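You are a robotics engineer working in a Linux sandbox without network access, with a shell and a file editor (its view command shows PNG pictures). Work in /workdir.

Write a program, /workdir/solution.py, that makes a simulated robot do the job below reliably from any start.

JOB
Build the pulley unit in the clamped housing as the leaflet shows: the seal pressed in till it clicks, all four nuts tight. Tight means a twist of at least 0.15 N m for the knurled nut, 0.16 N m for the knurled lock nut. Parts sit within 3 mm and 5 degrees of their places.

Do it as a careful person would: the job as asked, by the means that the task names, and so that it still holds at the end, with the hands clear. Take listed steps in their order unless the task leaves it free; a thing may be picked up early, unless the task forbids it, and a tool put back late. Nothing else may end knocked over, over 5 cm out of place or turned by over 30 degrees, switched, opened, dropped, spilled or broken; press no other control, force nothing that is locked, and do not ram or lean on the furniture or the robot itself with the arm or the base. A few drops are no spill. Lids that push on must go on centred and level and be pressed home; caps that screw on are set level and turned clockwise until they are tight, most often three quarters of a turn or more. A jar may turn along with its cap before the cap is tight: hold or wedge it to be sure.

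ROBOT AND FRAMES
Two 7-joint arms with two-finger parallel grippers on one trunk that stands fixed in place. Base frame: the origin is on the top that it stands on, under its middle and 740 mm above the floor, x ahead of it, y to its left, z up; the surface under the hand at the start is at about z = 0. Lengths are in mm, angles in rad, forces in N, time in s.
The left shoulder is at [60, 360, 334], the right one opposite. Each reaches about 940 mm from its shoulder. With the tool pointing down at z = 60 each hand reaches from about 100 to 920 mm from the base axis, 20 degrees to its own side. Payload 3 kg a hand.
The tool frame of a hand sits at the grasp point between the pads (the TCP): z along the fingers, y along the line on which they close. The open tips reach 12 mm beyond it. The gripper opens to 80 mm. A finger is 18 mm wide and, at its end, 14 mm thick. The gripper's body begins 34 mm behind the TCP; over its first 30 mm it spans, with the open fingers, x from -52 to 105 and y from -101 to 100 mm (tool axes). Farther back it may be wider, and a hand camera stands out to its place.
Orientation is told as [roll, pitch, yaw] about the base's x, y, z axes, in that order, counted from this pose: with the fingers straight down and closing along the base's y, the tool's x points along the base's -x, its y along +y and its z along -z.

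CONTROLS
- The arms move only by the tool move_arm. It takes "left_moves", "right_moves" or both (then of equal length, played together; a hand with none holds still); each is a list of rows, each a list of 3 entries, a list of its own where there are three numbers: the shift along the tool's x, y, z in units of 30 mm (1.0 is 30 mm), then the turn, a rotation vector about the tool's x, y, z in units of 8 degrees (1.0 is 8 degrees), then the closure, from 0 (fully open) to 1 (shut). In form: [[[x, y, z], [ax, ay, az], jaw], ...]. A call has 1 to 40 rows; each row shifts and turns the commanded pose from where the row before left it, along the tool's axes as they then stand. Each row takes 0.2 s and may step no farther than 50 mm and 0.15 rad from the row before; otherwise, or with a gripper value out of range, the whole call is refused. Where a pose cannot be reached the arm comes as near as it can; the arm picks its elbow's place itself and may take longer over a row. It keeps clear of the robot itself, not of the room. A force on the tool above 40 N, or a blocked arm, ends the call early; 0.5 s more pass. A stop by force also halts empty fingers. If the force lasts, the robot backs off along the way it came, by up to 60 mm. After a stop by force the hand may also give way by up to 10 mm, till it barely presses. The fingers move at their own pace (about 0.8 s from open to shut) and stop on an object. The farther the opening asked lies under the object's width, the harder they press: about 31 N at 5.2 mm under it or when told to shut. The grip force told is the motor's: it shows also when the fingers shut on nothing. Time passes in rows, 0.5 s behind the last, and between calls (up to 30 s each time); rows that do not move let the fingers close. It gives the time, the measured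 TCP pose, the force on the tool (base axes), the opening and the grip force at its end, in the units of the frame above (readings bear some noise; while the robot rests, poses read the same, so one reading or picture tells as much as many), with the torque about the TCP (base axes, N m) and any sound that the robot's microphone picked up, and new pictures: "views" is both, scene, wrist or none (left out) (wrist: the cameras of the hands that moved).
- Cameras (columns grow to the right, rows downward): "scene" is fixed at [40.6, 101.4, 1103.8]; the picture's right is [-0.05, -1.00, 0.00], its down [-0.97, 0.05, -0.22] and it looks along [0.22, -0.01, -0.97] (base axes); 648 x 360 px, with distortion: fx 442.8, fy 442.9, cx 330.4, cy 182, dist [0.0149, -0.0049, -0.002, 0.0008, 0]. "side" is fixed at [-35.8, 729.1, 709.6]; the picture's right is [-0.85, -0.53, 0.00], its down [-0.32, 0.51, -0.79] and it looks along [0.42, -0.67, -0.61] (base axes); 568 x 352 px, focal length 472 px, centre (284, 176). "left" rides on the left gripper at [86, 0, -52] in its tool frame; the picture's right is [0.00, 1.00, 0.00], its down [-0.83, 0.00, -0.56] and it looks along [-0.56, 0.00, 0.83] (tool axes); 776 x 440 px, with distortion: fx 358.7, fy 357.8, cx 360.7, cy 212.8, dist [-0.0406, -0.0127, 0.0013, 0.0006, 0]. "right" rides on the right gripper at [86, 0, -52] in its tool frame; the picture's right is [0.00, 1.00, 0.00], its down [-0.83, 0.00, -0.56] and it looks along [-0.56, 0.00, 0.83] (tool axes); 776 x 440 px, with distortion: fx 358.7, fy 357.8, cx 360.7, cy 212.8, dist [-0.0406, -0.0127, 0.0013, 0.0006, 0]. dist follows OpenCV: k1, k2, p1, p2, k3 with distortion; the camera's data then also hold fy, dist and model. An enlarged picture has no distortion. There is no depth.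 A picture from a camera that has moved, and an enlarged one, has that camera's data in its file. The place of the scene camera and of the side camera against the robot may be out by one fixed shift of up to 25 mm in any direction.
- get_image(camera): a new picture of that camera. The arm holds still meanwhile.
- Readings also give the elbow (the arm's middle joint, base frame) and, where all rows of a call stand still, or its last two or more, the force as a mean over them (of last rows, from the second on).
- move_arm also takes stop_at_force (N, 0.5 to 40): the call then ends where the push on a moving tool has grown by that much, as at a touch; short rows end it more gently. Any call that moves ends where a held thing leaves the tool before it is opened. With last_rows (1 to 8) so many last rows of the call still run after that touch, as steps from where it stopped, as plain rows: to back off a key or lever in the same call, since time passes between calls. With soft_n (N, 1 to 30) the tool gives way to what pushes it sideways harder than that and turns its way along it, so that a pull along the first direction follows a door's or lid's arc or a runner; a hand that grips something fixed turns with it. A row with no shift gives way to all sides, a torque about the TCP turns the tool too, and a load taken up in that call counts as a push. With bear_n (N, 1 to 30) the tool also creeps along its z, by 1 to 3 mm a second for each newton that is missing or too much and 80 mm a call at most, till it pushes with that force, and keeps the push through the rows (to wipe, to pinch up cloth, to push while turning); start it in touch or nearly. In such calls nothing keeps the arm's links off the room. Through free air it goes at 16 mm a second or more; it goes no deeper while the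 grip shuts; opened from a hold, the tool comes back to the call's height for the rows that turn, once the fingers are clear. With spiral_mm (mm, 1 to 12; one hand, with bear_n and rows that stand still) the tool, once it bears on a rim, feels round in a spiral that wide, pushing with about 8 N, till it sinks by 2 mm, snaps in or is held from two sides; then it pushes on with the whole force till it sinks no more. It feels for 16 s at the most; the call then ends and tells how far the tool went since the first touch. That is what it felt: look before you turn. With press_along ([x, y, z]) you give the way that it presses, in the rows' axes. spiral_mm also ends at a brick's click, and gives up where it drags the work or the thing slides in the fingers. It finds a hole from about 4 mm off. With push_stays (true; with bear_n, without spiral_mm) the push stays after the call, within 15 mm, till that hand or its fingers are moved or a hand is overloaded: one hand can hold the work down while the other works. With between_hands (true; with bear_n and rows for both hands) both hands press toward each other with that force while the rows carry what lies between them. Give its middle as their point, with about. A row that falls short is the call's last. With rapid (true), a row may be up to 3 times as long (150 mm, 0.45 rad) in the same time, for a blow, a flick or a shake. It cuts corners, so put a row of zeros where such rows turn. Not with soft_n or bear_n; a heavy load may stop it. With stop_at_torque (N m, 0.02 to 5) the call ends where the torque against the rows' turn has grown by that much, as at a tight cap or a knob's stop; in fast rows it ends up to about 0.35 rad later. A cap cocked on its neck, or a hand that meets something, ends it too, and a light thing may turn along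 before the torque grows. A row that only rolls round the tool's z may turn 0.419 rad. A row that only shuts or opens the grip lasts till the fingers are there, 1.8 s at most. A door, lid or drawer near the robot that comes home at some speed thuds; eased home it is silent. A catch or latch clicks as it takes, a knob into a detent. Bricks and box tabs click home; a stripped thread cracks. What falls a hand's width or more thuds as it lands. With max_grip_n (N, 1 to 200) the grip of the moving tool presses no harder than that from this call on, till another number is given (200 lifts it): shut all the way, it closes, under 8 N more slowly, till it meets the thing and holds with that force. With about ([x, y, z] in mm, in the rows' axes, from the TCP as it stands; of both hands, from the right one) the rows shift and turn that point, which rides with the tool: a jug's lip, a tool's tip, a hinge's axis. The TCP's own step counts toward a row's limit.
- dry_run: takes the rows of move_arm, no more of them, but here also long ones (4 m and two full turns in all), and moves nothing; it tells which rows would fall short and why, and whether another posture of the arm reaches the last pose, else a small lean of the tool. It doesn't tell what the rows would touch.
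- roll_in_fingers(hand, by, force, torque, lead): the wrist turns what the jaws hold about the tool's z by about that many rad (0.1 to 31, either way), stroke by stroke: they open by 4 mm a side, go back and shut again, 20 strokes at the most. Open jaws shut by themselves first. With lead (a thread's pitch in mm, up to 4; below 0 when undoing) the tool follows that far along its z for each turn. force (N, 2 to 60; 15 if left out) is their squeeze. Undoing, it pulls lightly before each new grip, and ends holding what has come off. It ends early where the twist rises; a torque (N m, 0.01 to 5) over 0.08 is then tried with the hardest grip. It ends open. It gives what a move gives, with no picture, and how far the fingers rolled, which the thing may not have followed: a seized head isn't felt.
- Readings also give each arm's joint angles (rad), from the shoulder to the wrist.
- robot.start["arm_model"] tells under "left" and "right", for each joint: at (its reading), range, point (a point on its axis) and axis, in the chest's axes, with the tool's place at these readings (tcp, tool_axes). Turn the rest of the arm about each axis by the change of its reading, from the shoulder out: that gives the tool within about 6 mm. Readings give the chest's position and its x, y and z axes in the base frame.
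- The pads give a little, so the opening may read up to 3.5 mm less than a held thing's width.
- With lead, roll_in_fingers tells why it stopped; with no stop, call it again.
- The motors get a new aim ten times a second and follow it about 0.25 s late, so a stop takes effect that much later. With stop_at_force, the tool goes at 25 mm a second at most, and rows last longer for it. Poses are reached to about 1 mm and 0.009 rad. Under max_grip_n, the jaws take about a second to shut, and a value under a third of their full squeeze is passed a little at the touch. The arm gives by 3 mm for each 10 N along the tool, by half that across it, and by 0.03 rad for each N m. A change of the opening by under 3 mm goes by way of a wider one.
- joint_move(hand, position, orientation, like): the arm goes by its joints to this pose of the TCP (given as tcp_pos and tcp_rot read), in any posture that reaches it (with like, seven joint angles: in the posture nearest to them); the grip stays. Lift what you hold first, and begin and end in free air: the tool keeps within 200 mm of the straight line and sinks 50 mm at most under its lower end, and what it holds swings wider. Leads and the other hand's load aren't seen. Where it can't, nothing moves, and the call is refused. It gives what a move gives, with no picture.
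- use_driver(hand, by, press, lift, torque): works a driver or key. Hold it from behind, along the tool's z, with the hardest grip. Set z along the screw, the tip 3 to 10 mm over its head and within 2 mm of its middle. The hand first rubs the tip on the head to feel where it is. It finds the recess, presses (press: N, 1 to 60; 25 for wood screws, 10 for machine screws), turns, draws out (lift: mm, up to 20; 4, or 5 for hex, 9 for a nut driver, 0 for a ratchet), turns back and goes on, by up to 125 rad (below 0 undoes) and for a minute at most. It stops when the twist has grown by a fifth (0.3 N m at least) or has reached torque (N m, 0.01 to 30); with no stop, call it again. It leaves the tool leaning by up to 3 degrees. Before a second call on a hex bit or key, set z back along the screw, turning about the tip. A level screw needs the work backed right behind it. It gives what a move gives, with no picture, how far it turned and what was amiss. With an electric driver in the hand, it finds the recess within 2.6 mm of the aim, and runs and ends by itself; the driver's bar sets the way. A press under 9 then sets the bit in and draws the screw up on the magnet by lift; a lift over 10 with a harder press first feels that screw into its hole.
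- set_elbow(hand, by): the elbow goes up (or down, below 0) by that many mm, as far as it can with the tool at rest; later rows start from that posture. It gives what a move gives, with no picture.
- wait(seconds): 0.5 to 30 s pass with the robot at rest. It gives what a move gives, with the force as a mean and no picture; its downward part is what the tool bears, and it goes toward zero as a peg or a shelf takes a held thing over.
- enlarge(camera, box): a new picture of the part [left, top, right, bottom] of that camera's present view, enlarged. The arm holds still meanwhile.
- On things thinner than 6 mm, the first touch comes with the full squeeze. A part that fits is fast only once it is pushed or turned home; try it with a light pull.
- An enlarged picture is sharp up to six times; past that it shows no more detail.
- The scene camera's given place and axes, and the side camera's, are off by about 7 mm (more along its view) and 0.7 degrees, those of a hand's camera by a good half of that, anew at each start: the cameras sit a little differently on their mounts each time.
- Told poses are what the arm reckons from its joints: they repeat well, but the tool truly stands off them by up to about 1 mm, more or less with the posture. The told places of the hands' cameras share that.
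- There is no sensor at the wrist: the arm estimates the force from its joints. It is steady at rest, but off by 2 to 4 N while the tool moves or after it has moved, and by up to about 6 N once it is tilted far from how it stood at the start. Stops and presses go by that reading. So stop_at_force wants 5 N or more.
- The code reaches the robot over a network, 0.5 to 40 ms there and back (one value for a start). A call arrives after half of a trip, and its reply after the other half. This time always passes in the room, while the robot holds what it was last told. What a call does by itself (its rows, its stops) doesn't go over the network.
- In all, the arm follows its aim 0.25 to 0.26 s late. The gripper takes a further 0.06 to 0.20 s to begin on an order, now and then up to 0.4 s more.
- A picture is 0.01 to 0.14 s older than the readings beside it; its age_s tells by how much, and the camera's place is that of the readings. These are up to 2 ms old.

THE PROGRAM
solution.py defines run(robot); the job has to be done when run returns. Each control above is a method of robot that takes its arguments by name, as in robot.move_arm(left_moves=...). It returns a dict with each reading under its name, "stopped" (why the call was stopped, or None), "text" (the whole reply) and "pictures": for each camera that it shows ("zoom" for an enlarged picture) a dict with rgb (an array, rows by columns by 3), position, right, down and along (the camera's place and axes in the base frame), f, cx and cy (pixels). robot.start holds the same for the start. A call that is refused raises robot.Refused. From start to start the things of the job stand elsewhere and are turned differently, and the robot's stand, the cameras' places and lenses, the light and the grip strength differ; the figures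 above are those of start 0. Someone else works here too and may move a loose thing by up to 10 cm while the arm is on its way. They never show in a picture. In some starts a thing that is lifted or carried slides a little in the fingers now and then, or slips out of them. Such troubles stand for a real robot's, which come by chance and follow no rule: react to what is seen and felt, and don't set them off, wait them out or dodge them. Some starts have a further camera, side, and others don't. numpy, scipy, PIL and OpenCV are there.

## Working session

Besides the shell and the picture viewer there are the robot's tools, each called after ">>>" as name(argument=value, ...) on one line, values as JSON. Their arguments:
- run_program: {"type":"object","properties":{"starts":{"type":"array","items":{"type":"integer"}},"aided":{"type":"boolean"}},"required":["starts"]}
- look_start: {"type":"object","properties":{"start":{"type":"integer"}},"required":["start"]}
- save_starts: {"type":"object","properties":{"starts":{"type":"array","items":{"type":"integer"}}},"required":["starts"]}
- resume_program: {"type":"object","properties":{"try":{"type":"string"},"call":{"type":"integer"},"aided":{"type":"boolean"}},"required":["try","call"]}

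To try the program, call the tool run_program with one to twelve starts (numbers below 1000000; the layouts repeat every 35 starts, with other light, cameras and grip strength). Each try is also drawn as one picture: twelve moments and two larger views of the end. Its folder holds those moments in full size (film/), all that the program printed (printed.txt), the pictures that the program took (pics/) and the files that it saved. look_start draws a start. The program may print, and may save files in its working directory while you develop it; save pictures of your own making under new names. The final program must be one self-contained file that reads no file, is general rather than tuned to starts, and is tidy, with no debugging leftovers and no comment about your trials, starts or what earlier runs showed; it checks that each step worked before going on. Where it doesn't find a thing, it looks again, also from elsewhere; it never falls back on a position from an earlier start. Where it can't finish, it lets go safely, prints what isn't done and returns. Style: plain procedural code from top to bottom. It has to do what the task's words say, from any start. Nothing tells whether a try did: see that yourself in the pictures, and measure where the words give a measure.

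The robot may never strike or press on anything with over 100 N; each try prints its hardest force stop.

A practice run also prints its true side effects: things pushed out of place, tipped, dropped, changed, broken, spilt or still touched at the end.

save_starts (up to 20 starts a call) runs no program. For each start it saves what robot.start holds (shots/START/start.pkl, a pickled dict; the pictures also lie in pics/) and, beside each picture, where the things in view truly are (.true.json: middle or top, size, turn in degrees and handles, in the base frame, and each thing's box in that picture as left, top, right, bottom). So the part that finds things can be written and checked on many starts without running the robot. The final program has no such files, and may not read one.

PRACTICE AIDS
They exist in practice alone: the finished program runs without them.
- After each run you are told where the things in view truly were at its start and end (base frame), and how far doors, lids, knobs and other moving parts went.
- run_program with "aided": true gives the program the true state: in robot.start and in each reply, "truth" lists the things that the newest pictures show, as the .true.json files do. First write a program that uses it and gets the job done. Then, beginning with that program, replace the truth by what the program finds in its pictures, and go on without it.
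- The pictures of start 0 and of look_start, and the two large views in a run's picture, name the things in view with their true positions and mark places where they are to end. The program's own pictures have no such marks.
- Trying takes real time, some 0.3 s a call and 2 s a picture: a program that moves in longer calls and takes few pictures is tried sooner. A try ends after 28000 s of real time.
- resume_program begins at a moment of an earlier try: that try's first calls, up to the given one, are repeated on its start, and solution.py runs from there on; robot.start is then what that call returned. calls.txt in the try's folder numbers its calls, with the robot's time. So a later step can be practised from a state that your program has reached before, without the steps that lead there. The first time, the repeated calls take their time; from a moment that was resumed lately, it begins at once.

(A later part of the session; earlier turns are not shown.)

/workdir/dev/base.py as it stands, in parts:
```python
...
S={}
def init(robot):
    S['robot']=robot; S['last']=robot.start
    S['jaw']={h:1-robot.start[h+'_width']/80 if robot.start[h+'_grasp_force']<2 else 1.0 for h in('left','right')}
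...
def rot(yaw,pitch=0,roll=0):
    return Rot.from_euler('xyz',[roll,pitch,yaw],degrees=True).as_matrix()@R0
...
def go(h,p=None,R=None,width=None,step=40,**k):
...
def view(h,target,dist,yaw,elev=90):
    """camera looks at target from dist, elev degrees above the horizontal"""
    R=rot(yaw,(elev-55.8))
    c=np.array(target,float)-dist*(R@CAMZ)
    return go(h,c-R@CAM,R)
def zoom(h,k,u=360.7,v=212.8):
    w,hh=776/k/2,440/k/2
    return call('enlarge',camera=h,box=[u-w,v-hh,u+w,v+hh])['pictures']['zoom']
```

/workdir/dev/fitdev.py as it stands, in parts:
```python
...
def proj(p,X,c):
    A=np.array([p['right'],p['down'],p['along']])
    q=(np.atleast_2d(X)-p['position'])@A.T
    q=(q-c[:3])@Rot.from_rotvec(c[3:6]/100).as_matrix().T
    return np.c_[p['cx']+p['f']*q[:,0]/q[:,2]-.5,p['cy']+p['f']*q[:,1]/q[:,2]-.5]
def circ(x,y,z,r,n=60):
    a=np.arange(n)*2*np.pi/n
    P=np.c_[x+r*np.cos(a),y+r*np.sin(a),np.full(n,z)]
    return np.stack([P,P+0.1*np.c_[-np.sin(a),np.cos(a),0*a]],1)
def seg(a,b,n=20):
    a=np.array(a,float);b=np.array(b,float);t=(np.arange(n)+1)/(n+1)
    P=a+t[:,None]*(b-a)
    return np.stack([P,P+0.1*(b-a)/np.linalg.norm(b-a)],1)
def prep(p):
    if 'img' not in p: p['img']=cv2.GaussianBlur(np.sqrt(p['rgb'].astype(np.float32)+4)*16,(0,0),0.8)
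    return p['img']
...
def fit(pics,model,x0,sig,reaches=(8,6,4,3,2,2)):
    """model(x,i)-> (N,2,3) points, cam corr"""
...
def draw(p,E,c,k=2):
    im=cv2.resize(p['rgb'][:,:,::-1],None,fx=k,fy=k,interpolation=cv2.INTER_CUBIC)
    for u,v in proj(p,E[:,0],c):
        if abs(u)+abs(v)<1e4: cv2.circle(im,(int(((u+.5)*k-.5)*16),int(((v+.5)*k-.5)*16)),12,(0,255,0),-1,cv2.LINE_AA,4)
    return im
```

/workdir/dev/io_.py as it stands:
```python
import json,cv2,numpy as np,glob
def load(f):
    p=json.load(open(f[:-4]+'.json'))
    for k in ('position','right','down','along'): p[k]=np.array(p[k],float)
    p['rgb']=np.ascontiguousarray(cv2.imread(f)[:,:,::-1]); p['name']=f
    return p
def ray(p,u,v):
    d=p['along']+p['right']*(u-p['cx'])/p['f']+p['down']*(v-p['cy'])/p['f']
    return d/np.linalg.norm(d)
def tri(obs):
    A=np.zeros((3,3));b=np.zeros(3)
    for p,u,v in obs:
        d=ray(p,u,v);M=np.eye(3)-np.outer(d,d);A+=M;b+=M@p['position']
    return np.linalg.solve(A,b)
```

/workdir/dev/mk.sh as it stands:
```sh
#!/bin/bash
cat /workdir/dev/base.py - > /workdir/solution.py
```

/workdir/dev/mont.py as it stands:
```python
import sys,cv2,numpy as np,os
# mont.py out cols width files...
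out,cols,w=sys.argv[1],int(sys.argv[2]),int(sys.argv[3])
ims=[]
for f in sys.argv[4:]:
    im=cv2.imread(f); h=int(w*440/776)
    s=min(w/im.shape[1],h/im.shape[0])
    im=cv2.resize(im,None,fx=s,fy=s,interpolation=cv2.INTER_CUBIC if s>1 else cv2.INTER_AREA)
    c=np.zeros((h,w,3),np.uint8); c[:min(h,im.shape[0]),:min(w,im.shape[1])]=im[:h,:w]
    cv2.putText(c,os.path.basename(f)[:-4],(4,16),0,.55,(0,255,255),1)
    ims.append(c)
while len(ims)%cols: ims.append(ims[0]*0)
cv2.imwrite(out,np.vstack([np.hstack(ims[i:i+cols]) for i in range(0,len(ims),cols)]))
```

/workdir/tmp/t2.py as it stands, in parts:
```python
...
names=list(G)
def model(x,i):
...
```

View /workdir/tmp/a.png

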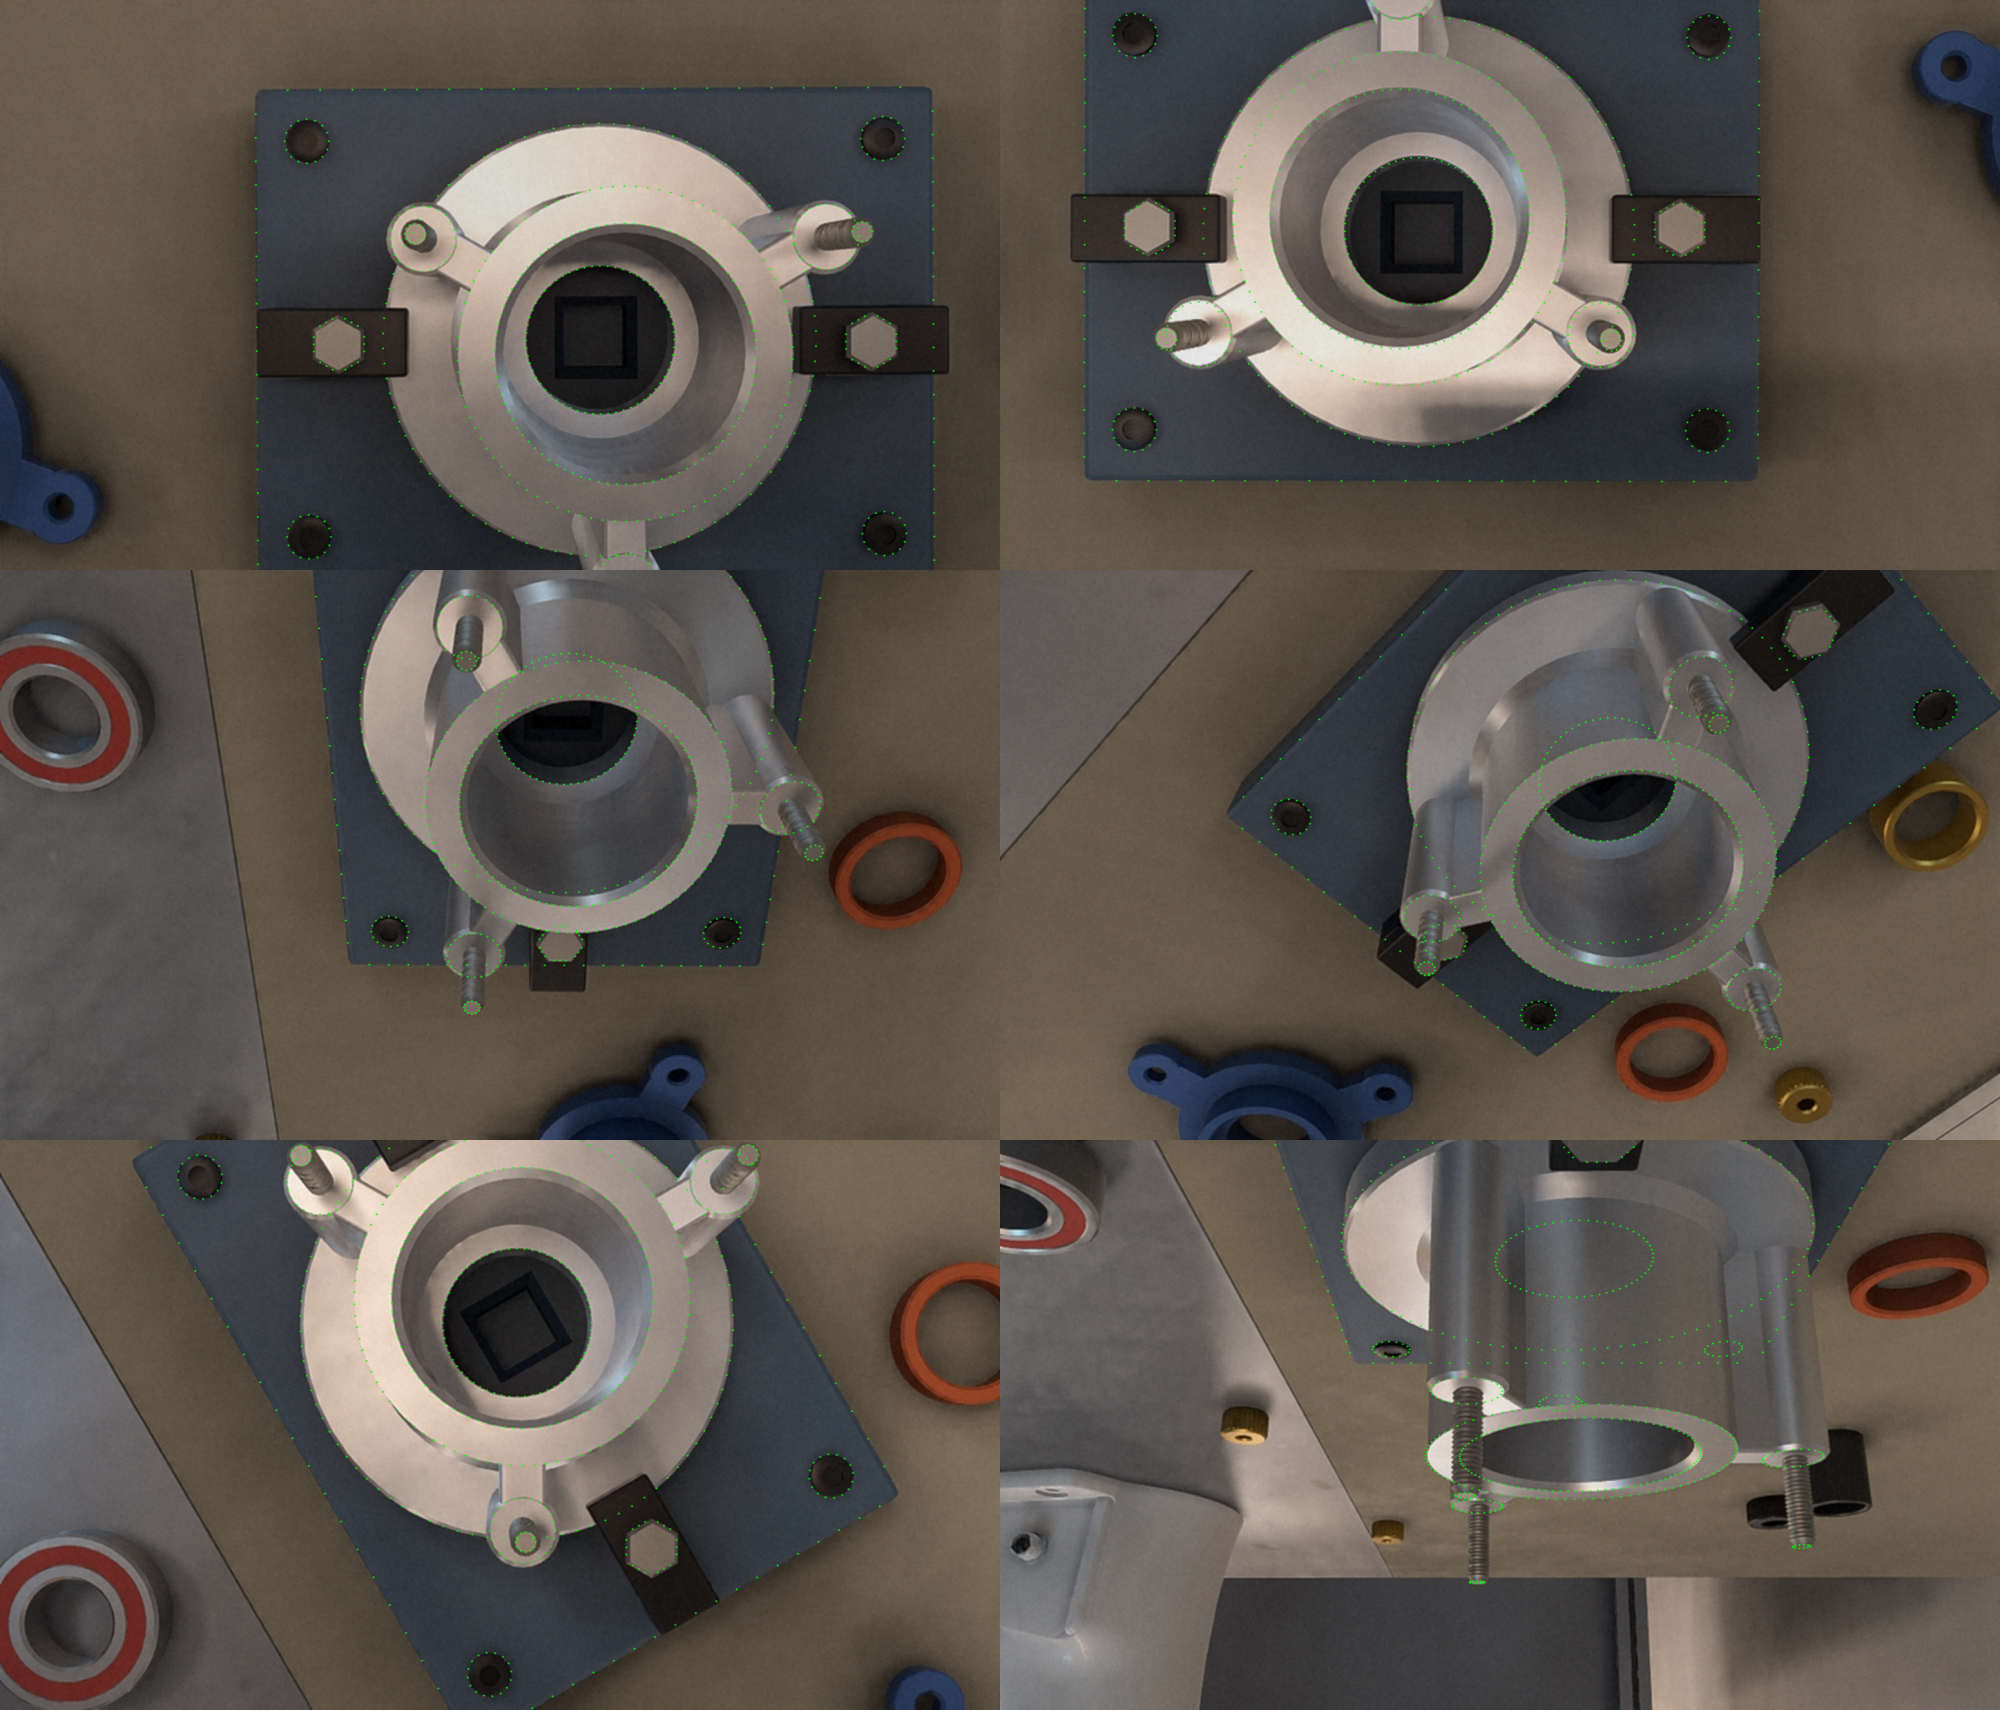

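```bash
cd /workdir; cat >> tmp/t2.py <<'E'
n=len(x)
def model2(y,i):
    E,c=model(y[:n],i); return E,c+y[n+6*i:n+6*i+6]
for fix in (0,1):
    y0=np.r_[x,np.zeros(48)]; sig=np.r_[np.full(n,3.),np.tile([.05,.05,.05,.02,.02,.02],8)]
    if fix: y0[6+names.index('rs')]=50; sig[6+names.index('rs')]=1e-3
    y,q,e=fit(P,model2,y0,sig,(4,3,3,3,2,2,2))
    print(y[:6].round(2),q,e,{k:round(float(v),2) for k,v in zip(names,y[6:n])}); print(y[n:].reshape(8,6).round(2))
E
python3 tmp/t2.py
```

```text
[-3.79 -0.17 -1.    0.13 -0.24 -0.41] 0.594457928802589 0.4139008067599707 {'x': 314.35, 'y': 22.77, 'yaw': -0.07, 'zr': 87.89, 'ro': 35.7, 'ri': 27.77, 'zl': 36.16, 'rl': 19.6, 'zf': 34.88, 'rf': 57.51, 'rs': 49.57, 'zs': 108.73, 'rt': 1.93, 'zb': 87.89, 'rb': 6.92, 'bx': 54.56, 'by': 79.36, 'zbo': 24.82, 'rbo': 6.06, 'px': 68.91, 'py': 93.67, 'zp': 23.62, 'hy': 67.05, 'zh': 48.48, 'rh': 7.32}
[-3.69 -0.   -3.63  0.1  -0.21 -0.46] 0.6616100323624595 0.3165465636389927 {'x': 314.59, 'y': 23.01, 'yaw': -0.1, 'zr': 88.25, 'ro': 36.03, 'ri': 28.04, 'zl': 35.82, 'rl': 19.84, 'zf': 34.83, 'rf': 58.08, 'rs': 50.05, 'zs': 109.28, 'rt': 1.95, 'zb': 88.28, 'rb': 6.98, 'bx': 55.14, 'by': 80.2, 'zbo': 24.36, 'rbo': 6.09, 'px': 70.15, 'py': 95.06, 'zp': 22.27, 'hy': 68.12, 'zh': 47.91, 'rh': 7.61}
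[[-0.07 -0.05 -0.02 -0.01  0.02  0.  ]
 [ 0.1   0.08 -0.01  0.03 -0.04 -0.  ]
 [-0.01 -0.08  0.01 -0.03  0.   -0.  ]
 [ 0.03  0.09  0.01  0.03 -0.01 -0.  ]
 [ 0.01 -0.02  0.   -0.01 -0.    0.  ]
 [-0.01 -0.05  0.01 -0.02  0.01  0.  ]
 [ 0.02  0.02 -0.    0.01 -0.01 -0.  ]
 [-0.08  0.02  0.01  0.01  0.03  0.  ]]
[-3.68  0.   -3.38  0.1  -0.21 -0.46] 0.6608009708737864 0.3169561972642954 {'x': 314.57, 'y': 22.99, 'yaw': -0.1, 'zr': 88.23, 'ro': 35.99, 'ri': 28.01, 'zl': 35.85, 'rl': 19.81, 'zf': 34.86, 'rf': 58.02, 'rs': 50.0, 'zs': 109.24, 'rt': 1.95, 'zb': 88.26, 'rb': 6.97, 'bx': 55.08, 'by': 80.12, 'zbo': 24.4, 'rbo': 6.08, 'px': 70.08, 'py': 94.97, 'zp': 22.32, 'hy': 68.05, 'zh': 47.93, 'rh': 7.61}
[[-0.07 -0.05 -0.02 -0.01  0.02  0.  ]
 [ 0.1   0.08 -0.01  0.03 -0.04 -0.  ]
 [-0.01 -0.08  0.01 -0.03  0.   -0.  ]
 [ 0.03  0.09  0.01  0.03 -0.01 -0.  ]
 [ 0.01 -0.02  0.   -0.01 -0.    0.  ]
 [-0.01 -0.05  0.01 -0.02  0.01  0.  ]
 [ 0.02  0.02 -0.    0.01 -0.01 -0.  ]
 [-0.08  0.02  0.01  0.01  0.03  0.  ]]
```

```bash
cd /workdir; python3 - <<'E'
s=open('dev/base.py').read()
s=s.replace("box=[u-w,v-hh,u+w,v+hh]","box=[max(0,u-w),max(0,v-hh),min(776,u+w),min(440,v+hh)]")
open('dev/base.py','w').write(s)
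E
dev/mk.sh <<'E'
def run(robot):
    init(robot)
    T={}
    for t in robot.start['truth']: T.setdefault(t['name'],[]).append(t['centre'])
    go('left',[450,450,350],rot(0))
    H=np.array([314.5,23,70.])
    for yaw,el,d in [(0,90,230),(120,90,230),(90,56,260),(45,56,260)]:
        view('right',H,d,yaw,el); zoom('right',2.0)
    go('right',[350,-100,250],rot(45))
    for n,i in [('blue cover',0),('black sleeve',0),('knurled nut',1),('knurled lock nut',0),('shaft seal',0),('brass spacer',0)]:
        c=T[n][i]
        for yaw,el,d in [(90,85,230),(135,55,240)]:
            view('right',c,d,yaw,el); zoom('right',2.8 if n=='blue cover' else 6)
    go('right',[400,-100,250],rot(90))
    go('right',width=30); zoom('right',4,360,340)
    go('right',width=0); zoom('right',4,360,340)
    go('left',[400,200,150],rot(-90,0,0))
    go('right',[400,-30,200],rot(90,-45),width=80); zoom('right',1.7)
    go('left',[400,200,150],rot(0,0,0),width=30); zoom('right',1.7)
    print(S['last']['text'])
E
```

```text
(no output)
```

>>> run_program(starts=[12], aided=true)

```text
start 12: the program ran to its end; ended at 53 s after 44 calls; force stops 0; side effects: none; picture: runs/006_start12/film.png
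truly, at the start (base frame, mm): shaft middle [413.0, 287.0, 14.0], turned -36.0 degrees; ball bearing middle [161.0, 16.0, 8.0], turned 7.0 degrees; ball bearing middle [469.0, 394.0, 8.0], turned -34.0 degrees; brass spacer middle [411.0, 82.0, 8.0], turned -85.0 degrees; blue cover middle [350.0, -166.0, 12.0], turned -22.0 degrees; black sleeve middle [458.0, -221.0, 18.0], turned 124.0 degrees; belt pulley middle [340.0, 361.0, 10.0], turned 164.0 degrees; knurled nut middle [221.0, -391.0, 6.0], turned -142.0 degrees; knurled nut middle [483.0, -21.0, 6.0], turned 147.0 degrees; knurled nut middle [178.0, -183.0, 6.0], turned -46.0 degrees; shaft seal middle [431.0, -44.0, 5.0], turned -87.0 degrees; knurled lock nut middle [459.0, -338.0, 7.0], turned -173.0 degrees; leaflet middle [625.0, 38.0, 133.0], turned -86.0 degrees; shaft holder middle [300.0, 199.0, 8.0], turned -76.0 degrees
truly, at the end (base frame, mm): shaft middle [413.0, 287.0, 14.0], turned -36.0 degrees; ball bearing middle [161.0, 16.0, 8.0], turned 7.0 degrees; ball bearing middle [469.0, 394.0, 8.0], turned -34.0 degrees; brass spacer middle [411.0, 82.0, 8.0], turned -85.0 degrees; blue cover middle [350.0, -166.0, 12.0], turned -22.0 degrees; black sleeve middle [458.0, -221.0, 18.0], turned 124.0 degrees; belt pulley middle [340.0, 361.0, 10.0], turned 164.0 degrees; knurled nut middle [221.0, -391.0, 6.0], turned -142.0 degrees; knurled nut middle [483.0, -21.0, 6.0], turned 147.0 degrees; knurled nut middle [178.0, -183.0, 6.0], turned -46.0 degrees; shaft seal middle [431.0, -44.0, 5.0], turned -87.0 degrees; knurled lock nut middle [459.0, -338.0, 7.0], turned -173.0 degrees; shaft holder middle [300.0, 199.0, 8.0], turned -76.0 degrees; leaflet middle [625.0, 38.0, 133.0], turned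 -86.0 degrees
ight go [483.    8.6 147.8] err [ 0.2  1.2 -0.7] [-0.007 -0.002 -0.005] F [-1.1, -0.5, -0.4] T [0.09, -0.06, 0.2] w 80.0 0.0 
right go [519.1 -57.1 151.7] err [ 0.2 -0.7 -0.3] [0.007 0.    0.007] F [-0.6, -0.1, -0.7] T [-0.01, -0.1, -0.04] w 80.0 0.1 
right go [ 459.  -308.4  148.8] err [-1.2  0.3  0.6] [-0.005  0.003 -0.006] F [-0.1, -0.3, 0.5] T [0.07, -0.06, 0.11] w 80.0 0.0 
right go [ 495.1 -374.1  152.7] err [ 0.6  1.1 -0.4] [ 0.006 -0.001  0.005] F [-1.1, -0.1, 0.3] T [0.08, -0.06, -0.06] w 80.0 0.0 
right go [431.  -14.4 146.8] err [ 1.8 -1.  -1.1] [ 0.002  0.006 -0.001] F [-2.0, 0.4, -1.1] T [0.12, -0.13, 0.2] w 80.0 0.1 
right go [467.1 -80.1 150.7] err [-1.5  1.1  0.2] [-0.006 -0.004 -0.   ] F [-1.0, -0.7, 0.0] T [0.14, -0.19, -0.05] w 80.0 0.1 
right go [411.  111.6 149.8] err [ 0.8  0.3 -0.3] [-0.     0.004 -0.004] F [0.2, -1.0, 0.2] T [0.09, 0.09, 0.16] w 80.0 0.2 
right go [447.1  45.9 153.7] err [-0.6  0.4  0.1] [ 0.002 -0.005  0.007] F [-1.6, 0.3, -0.9] T [0.03, -0.08, 0.07] w 80.0 0.0 
right go [ 400. -100.  250.] err [-0.3  0.1  0.2] [ 0.004  0.002 -0.007] F [-0.6, 0.7, -0.6] T [-0.07, -0.08, 0.03] w 80.0 0.2 
right go [399.7 -99.9 250.2] err [-0.2 -0.2  0.1] [-0.002  0.002  0.002] F [-0.9, 1.1, -0.3] T [-0.13, -0.08, 0.0] w 30.4 0.1 
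right go [ 399.5 -100.1  250.3] err [0. 0. 0.] [0. 0. 0.] F [-1.0, 0.9, -0.1] T [-0.09, -0.08, -0.01] w 0.0 18.6 
left go [400. 200. 150.] err [ 1.4  0.  -0.4] [-0.002 -0.002  0.002] F [-0.8, 0.4, -0.2] T [-0.02, 0.0, -0.01] w 80.0 0.0 
right go [400. -30. 200.] err [0.9 0.  0.3] [-0.007 -0.008  0.   ] F [-0.4, 0.9, -1.9] T [-0.03, -0.1, -0.13] w 80.0 0.1 
left go [400. 200. 150.] err [-0.2 -0.3 -0.1] [0.004 0.001 0.004] F [-2.0, 0.2, 0.2] T [0.11, -0.12, -0.1] w 30.0 0.1 
t: 53.0
left_tcp_pos: [399.8, 199.7, 149.9]
left_tcp_rot: [0.004, 0.001, 0.004]
left_ft_force: [-2.0, 0.2, 0.2]
left_ft_torque: [0.11, -0.12, -0.1]
left_width: 30.0
left_grasp_force: 0.1
left_joint angles: [0.209, -0.147, 0.248, 2.8, 0.073, 0.489, 0.394]
left_elbow: [88.0, 333.0, 658.0]
right_tcp_pos: [400.9, -30.3, 200.3]
right_tcp_rot: [-0.009, -0.779, 1.576]
right_ft_force: [-2.3, -0.2, -2.0]
right_ft_torque: [0.02, -0.09, -0.38]
right_width: 80.0
right_grasp_force: 0.2
right_joint angles: [1.072, -0.063, -0.38, 2.599, 1.497, 0.55, -2.213]
right_elbow: [113.7, -324.9, 654.0]
left joints allow a turn about the tool's z of: [4.189, -1.745]
chest position: [-0.0, 0.1, 334.1]
chest axes: [[1.0, 0.0, 0.0], [0.0, 1.0, 0.0], [0.0, 0.0, 1.0]]
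```

```bash
cd /workdir; F=($(ls runs/006_start12/pics/*zoom.png)); python3 dev/mont.py tmp/a.png 3 660 ${F[@]:4:12};  python3 dev/mont.py tmp/b.png 2 900 ${F[@]:16}
```

```text
(no output)
```

View /workdir/tmp/a.png

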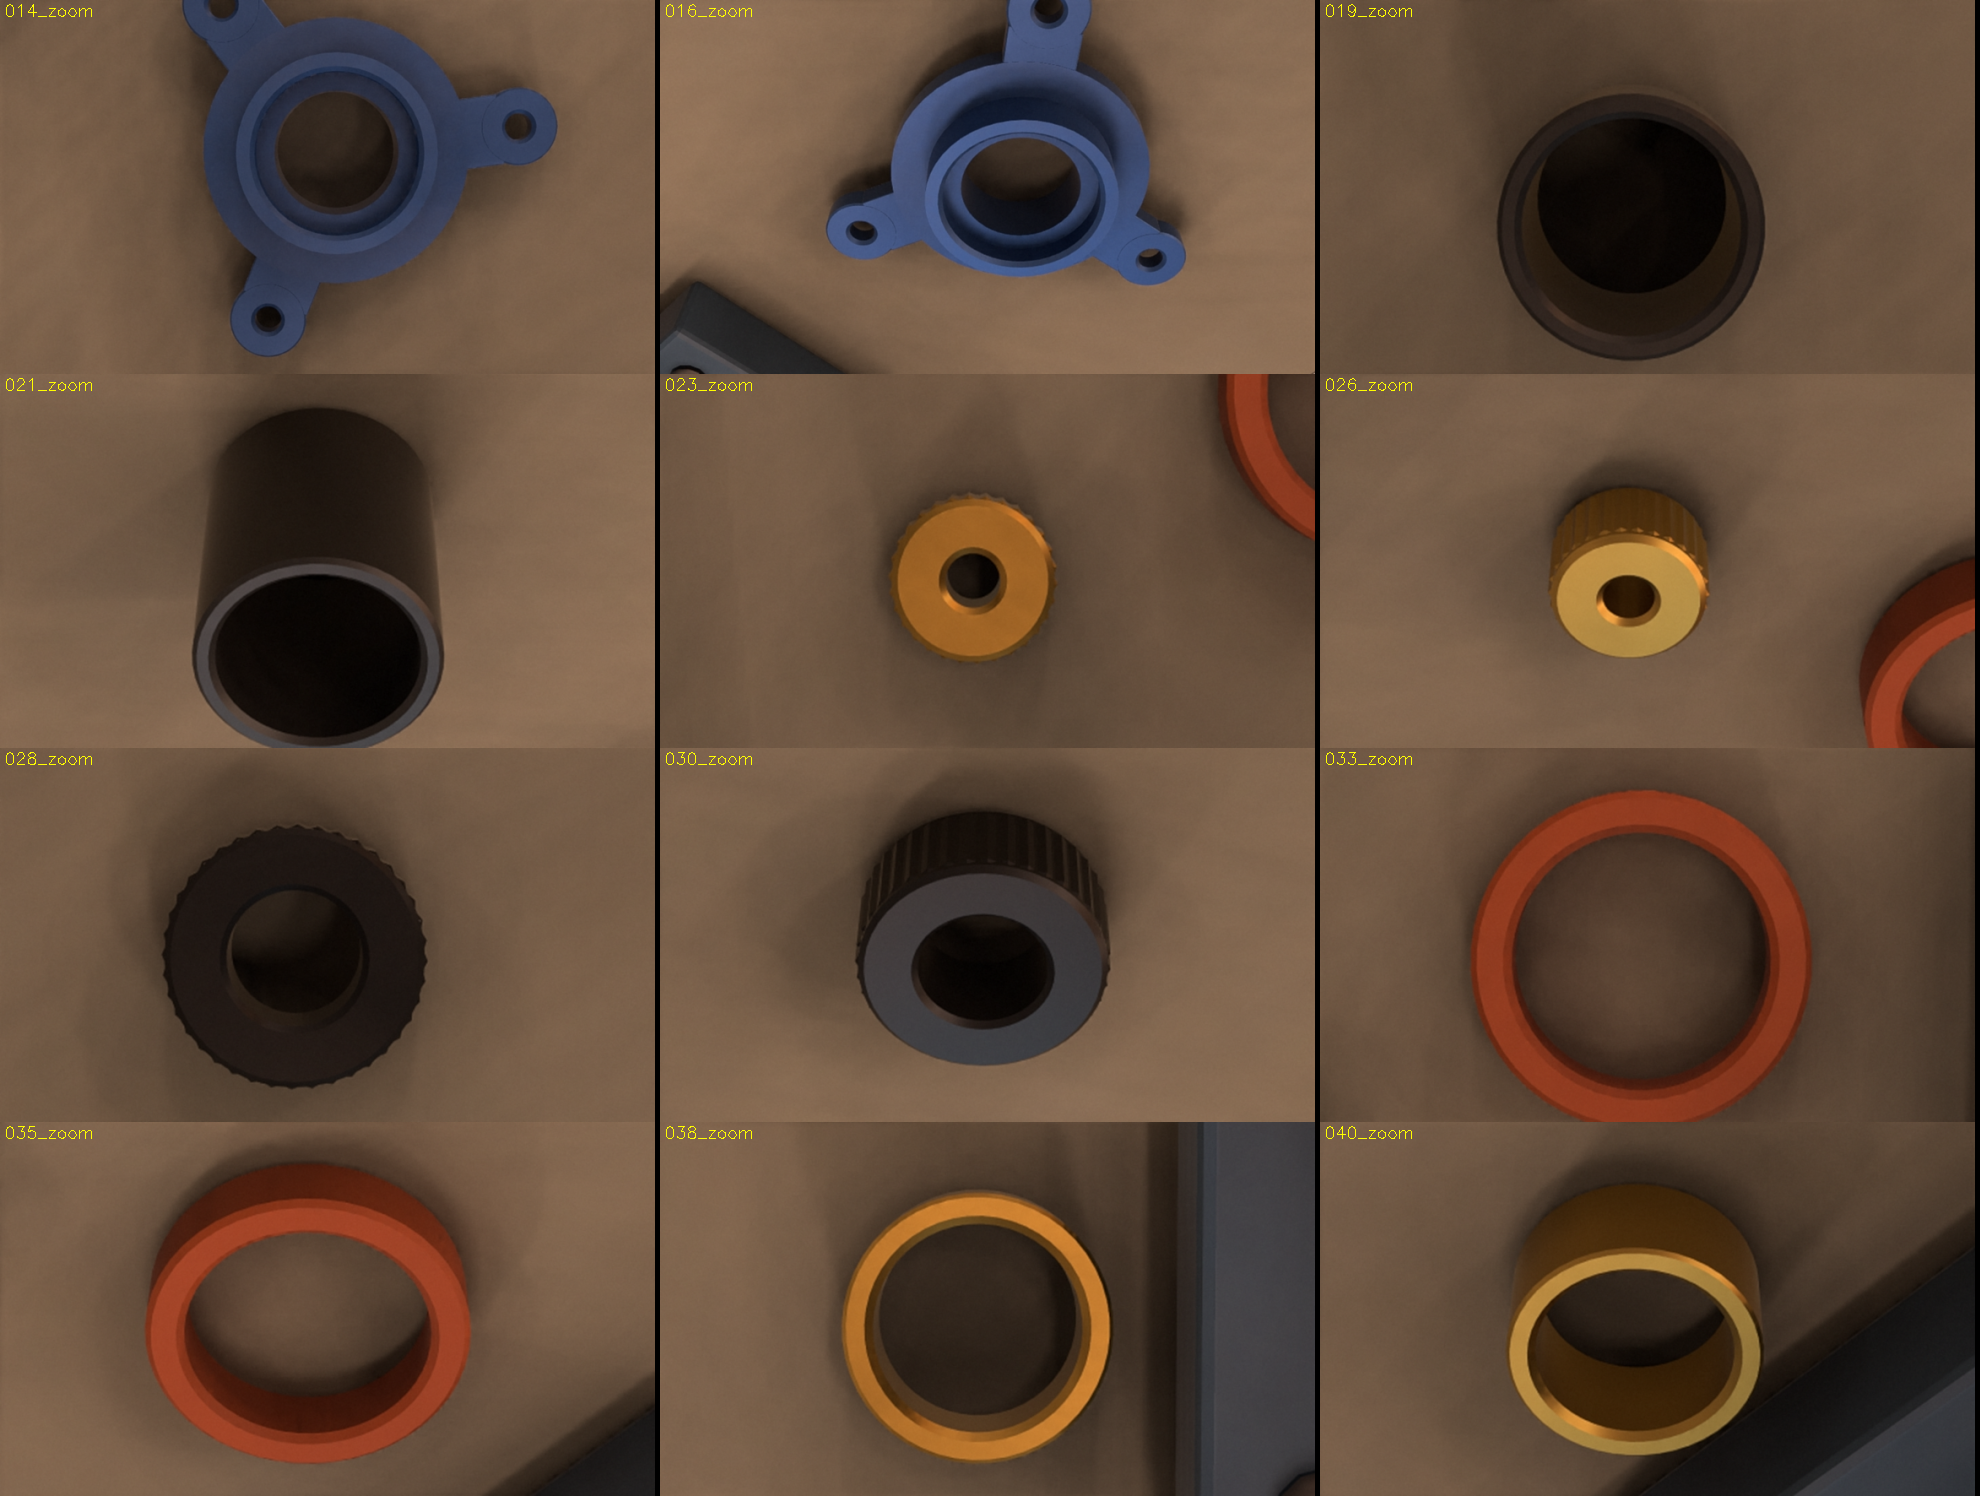

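View /workdir/tmp/b.png

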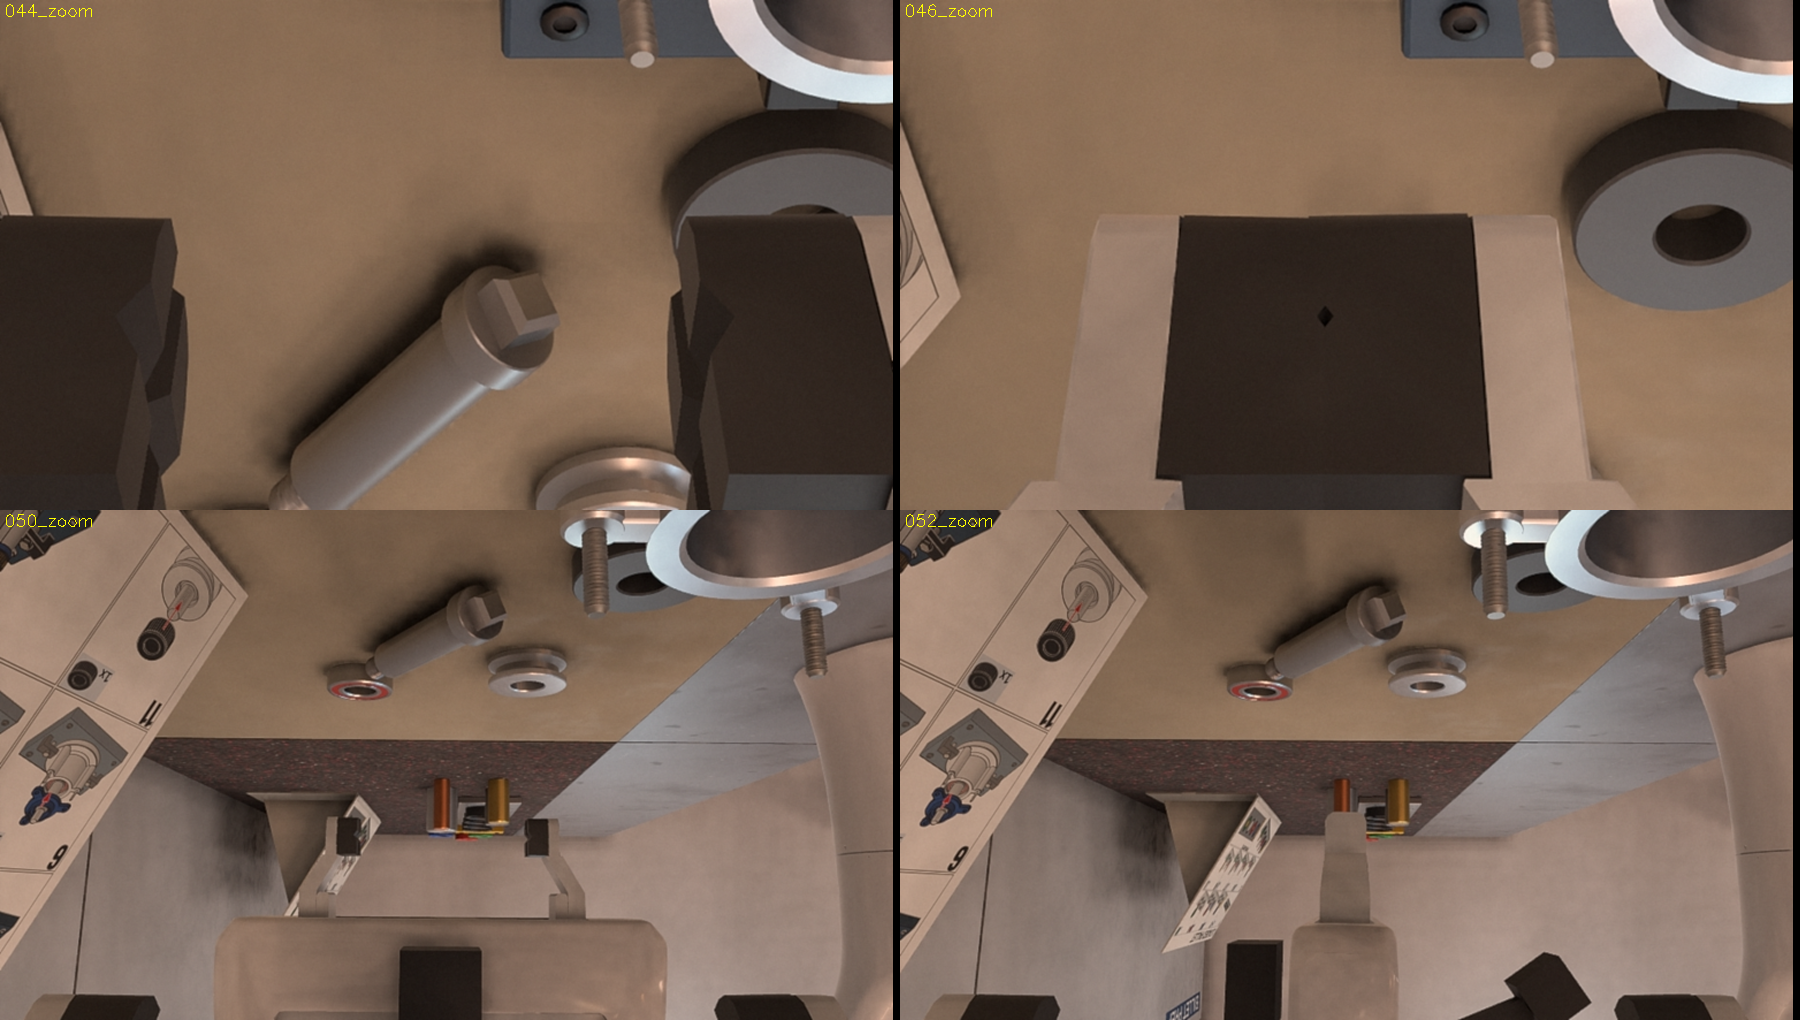

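```bash
cd /workdir; cat > tmp/t3.py <<'E'
import sys; sys.path.insert(0,'dev')
from io_ import *
from fitdev import *
def housing():
    E=[circ(0,0,88,36,90),circ(0,0,88,28,90),circ(0,0,34.8,58,90)]
    for a in np.radians([0,120,240]):
        E+=[circ(50*np.cos(a),50*np.sin(a),109,2,12),circ(50*np.cos(a),50*np.sin(a),88,7,24)]
    for a in(-1,1):
        for b in(-1,1): E+=[circ(a*55,b*80,24.2,6,16)]
        E+=[seg([a*70,-95,22],[a*70,95,22]),seg([-70,a*95,22],[70,a*95,22])]
        h=[[7.6*np.cos(t),a*68+7.6*np.sin(t),47.7] for t in np.radians(np.arange(7)*60)]
        E+=[seg(h[k],h[k+1],3) for k in range(6)]
    return np.concatenate(E)
HE=housing()
def model(x,i): return HE@Rot.from_euler('z',x[9],degrees=True).as_matrix().T+x[6:9],x[:6]
F=sorted(glob.glob('runs/006_start12/pics/*zoom.png'));P=[load(f) for f in F]
x,q,e=fit(P[:4],model,np.r_[np.zeros(6),314.5,23,0,0],[3,3,3,.5,.5,.5,3,3,.5,1],(20,16,12,8,6,4,3,2,2))
print(x.round(2),q,e); cR=x[:6]
cL=np.array([-3.68,0,-3.38,.1,-.21,-.46])
F5=sorted(glob.glob('runs/005_start12/pics/*zoom.png'));P5=[load(f) for f in F5]
def profile(p,c,xy,z,rmax):
    r=np.arange(0,rmax,.05);a=np.linspace(0,2*np.pi,180,endpoint=False)
    X=np.stack([xy[0]+r[:,None]*np.cos(a),xy[1]+r[:,None]*np.sin(a),np.full((len(r),180),z)],-1)
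    uv=proj(p,X.reshape(-1,3),c).reshape(len(r),180,2).astype(np.float32)
    im=cv2.remap(prep(p),uv[...,0],uv[...,1],cv2.INTER_LINEAR,borderMode=cv2.BORDER_REPLICATE)
    g=np.median(np.linalg.norm(im[4:]-im[:-4],axis=2),1)
    return [(round(float(r[i+2]),2),round(float(g[i]))) for i in range(1,len(g)-1) if g[i]==g[max(0,i-5):i+6].max() and g[i]>2.5]
parts=[('cover',P[4:6],cR,(350,-166),[(26,24),(22.5,24),(36,12)]),('sleeve',P[6:8],cR,(458,-221),[(15.2,36),(13.5,36)]),('nut',P[8:10],cR,(483,-21),[(9,12),(4,12)]),('lock',P[10:12],cR,(459,-338),[(15,14),(8.5,14)]),('seal',P[12:14],cR,(431,-44),[(20.5,10),(17,10)]),('spacer',P[14:16],cR,(411,82),[(16,16),(13.8,16)]),
('bearing',P5[8:10],cL,(469,394),[(23,15),(17,15),(25.2,15),(14,15)]),('pulley',P5[10:12],cL,(340,361),[(28.4,20),(13.9,20)]),('holder',P5[12:14],cL,(300,199),[(35.3,16),(14,16)])]
ims=[]
for n,pp,c,xy,cs in parts:
    def m(x,i): return np.concatenate([circ(x[0],x[1],cs[k][1]+x[2],x[3+k]) for k in range(len(cs))]),c
    x,q,e=fit(pp,m,np.r_[xy,0,[a[0] for a in cs]],np.r_[2,2,.5,np.full(len(cs),.05)],(12,8,6,4,3))
    x,q,e=fit(pp,m,x,np.r_[2,2,.5,np.full(len(cs),1)],(4,4,3,2,2))
    print(n,x.round(2),round(q,2),round(e,2))
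    for p in pp: print('   ',profile(p,c,x[:2],cs[0][1]+x[2],cs[0][0]+4))
    ims+=[cv2.resize(draw(p,*m(x,0)),(500,284),interpolation=cv2.INTER_AREA) for p in pp]
ims+=ims[:2]
cv2.imwrite('tmp/a.png',np.vstack([np.hstack(ims[i:i+4]) for i in range(0,20,4)]))
E
python3 tmp/t3.py
```

```text
[ 1.040e+00 -2.280e+00  1.770e+00  3.800e-01 -2.900e-01  2.900e-01
  3.145e+02  2.366e+01 -5.300e-01  4.000e-02] 0.7060931899641577 0.37791921584105403
cover [ 349.61 -165.93   -0.42   25.85   22.76   36.04] 0.09 0.44
    []
    []
sleeve [ 457.63 -221.02   -0.82   15.58   13.57] 0.59 0.36
    [(0.5, 3), (7.95, 3), (12.75, 18), (13.6, 16), (15.05, 13), (15.6, 48)]
    [(0.35, 3), (1.6, 3), (12.25, 5), (13.65, 34), (15.1, 23)]
nut [482.8  -21.03  -0.82   9.22   4.16] 0.64 0.31
    [(0.15, 3), (0.55, 3), (1.3, 4), (2.2, 4), (3.3, 46), (4.15, 41), (9.2, 34), (9.95, 15), (11.1, 3)]
    [(1.75, 3), (3.0, 8), (4.0, 38), (9.4, 26), (10.4, 4)]
lock [ 4.5911e+02 -3.3852e+02  1.9000e-01  1.5160e+01  8.3400e+00] 0.42 0.43
    [(0.4, 3), (8.35, 15), (9.15, 12), (15.15, 9), (15.95, 41)]
    [(0.65, 3), (2.65, 3), (3.05, 3), (7.15, 4), (8.6, 6), (15.7, 4)]
seal [430.45 -43.96  -1.01  20.28  17.03] 0.52 0.28
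    [(14.25, 3), (15.6, 11), (16.1, 7), (17.2, 6), (20.45, 7), (21.2, 8)]
    [(15.4, 5), (16.3, 3), (17.05, 16), (20.35, 15), (21.35, 3)]
spacer [410.62  82.17  -1.13  16.08  13.79] 0.57 0.27
    [(10.35, 3), (12.2, 4), (13.25, 17), (14.15, 3), (15.9, 13), (16.55, 14)]
    [(0.5, 3), (1.75, 5), (12.25, 3), (13.8, 62), (16.05, 51), (16.75, 7)]
bearing [ 4.6850e+02  3.9329e+02 -3.3000e-01  2.2780e+01  1.6770e+01  2.5060e+01
  1.3780e+01] 0.9 0.24
    [(12.0, 20), (12.7, 15), (13.8, 53), (16.8, 64), (22.8, 49), (25.05, 54), (25.95, 9)]
    [(12.0, 3), (13.75, 30), (16.75, 27), (22.25, 19), (22.75, 30), (25.0, 11)]
pulley [3.3971e+02 3.6001e+02 2.5000e-01 2.8180e+01 1.3740e+01] 0.66 0.32
    [(11.4, 20), (11.75, 24), (12.65, 17), (13.75, 54), (28.2, 51), (28.9, 29)]
    [(11.95, 3), (13.5, 17), (13.85, 18), (28.0, 11)]
holder [299.28 198.64  -2.14  35.38  13.92] 0.5 0.24
    [(12.05, 5), (12.85, 10), (13.95, 24), (35.4, 18), (36.2, 15)]
    [(12.1, 4)]
```

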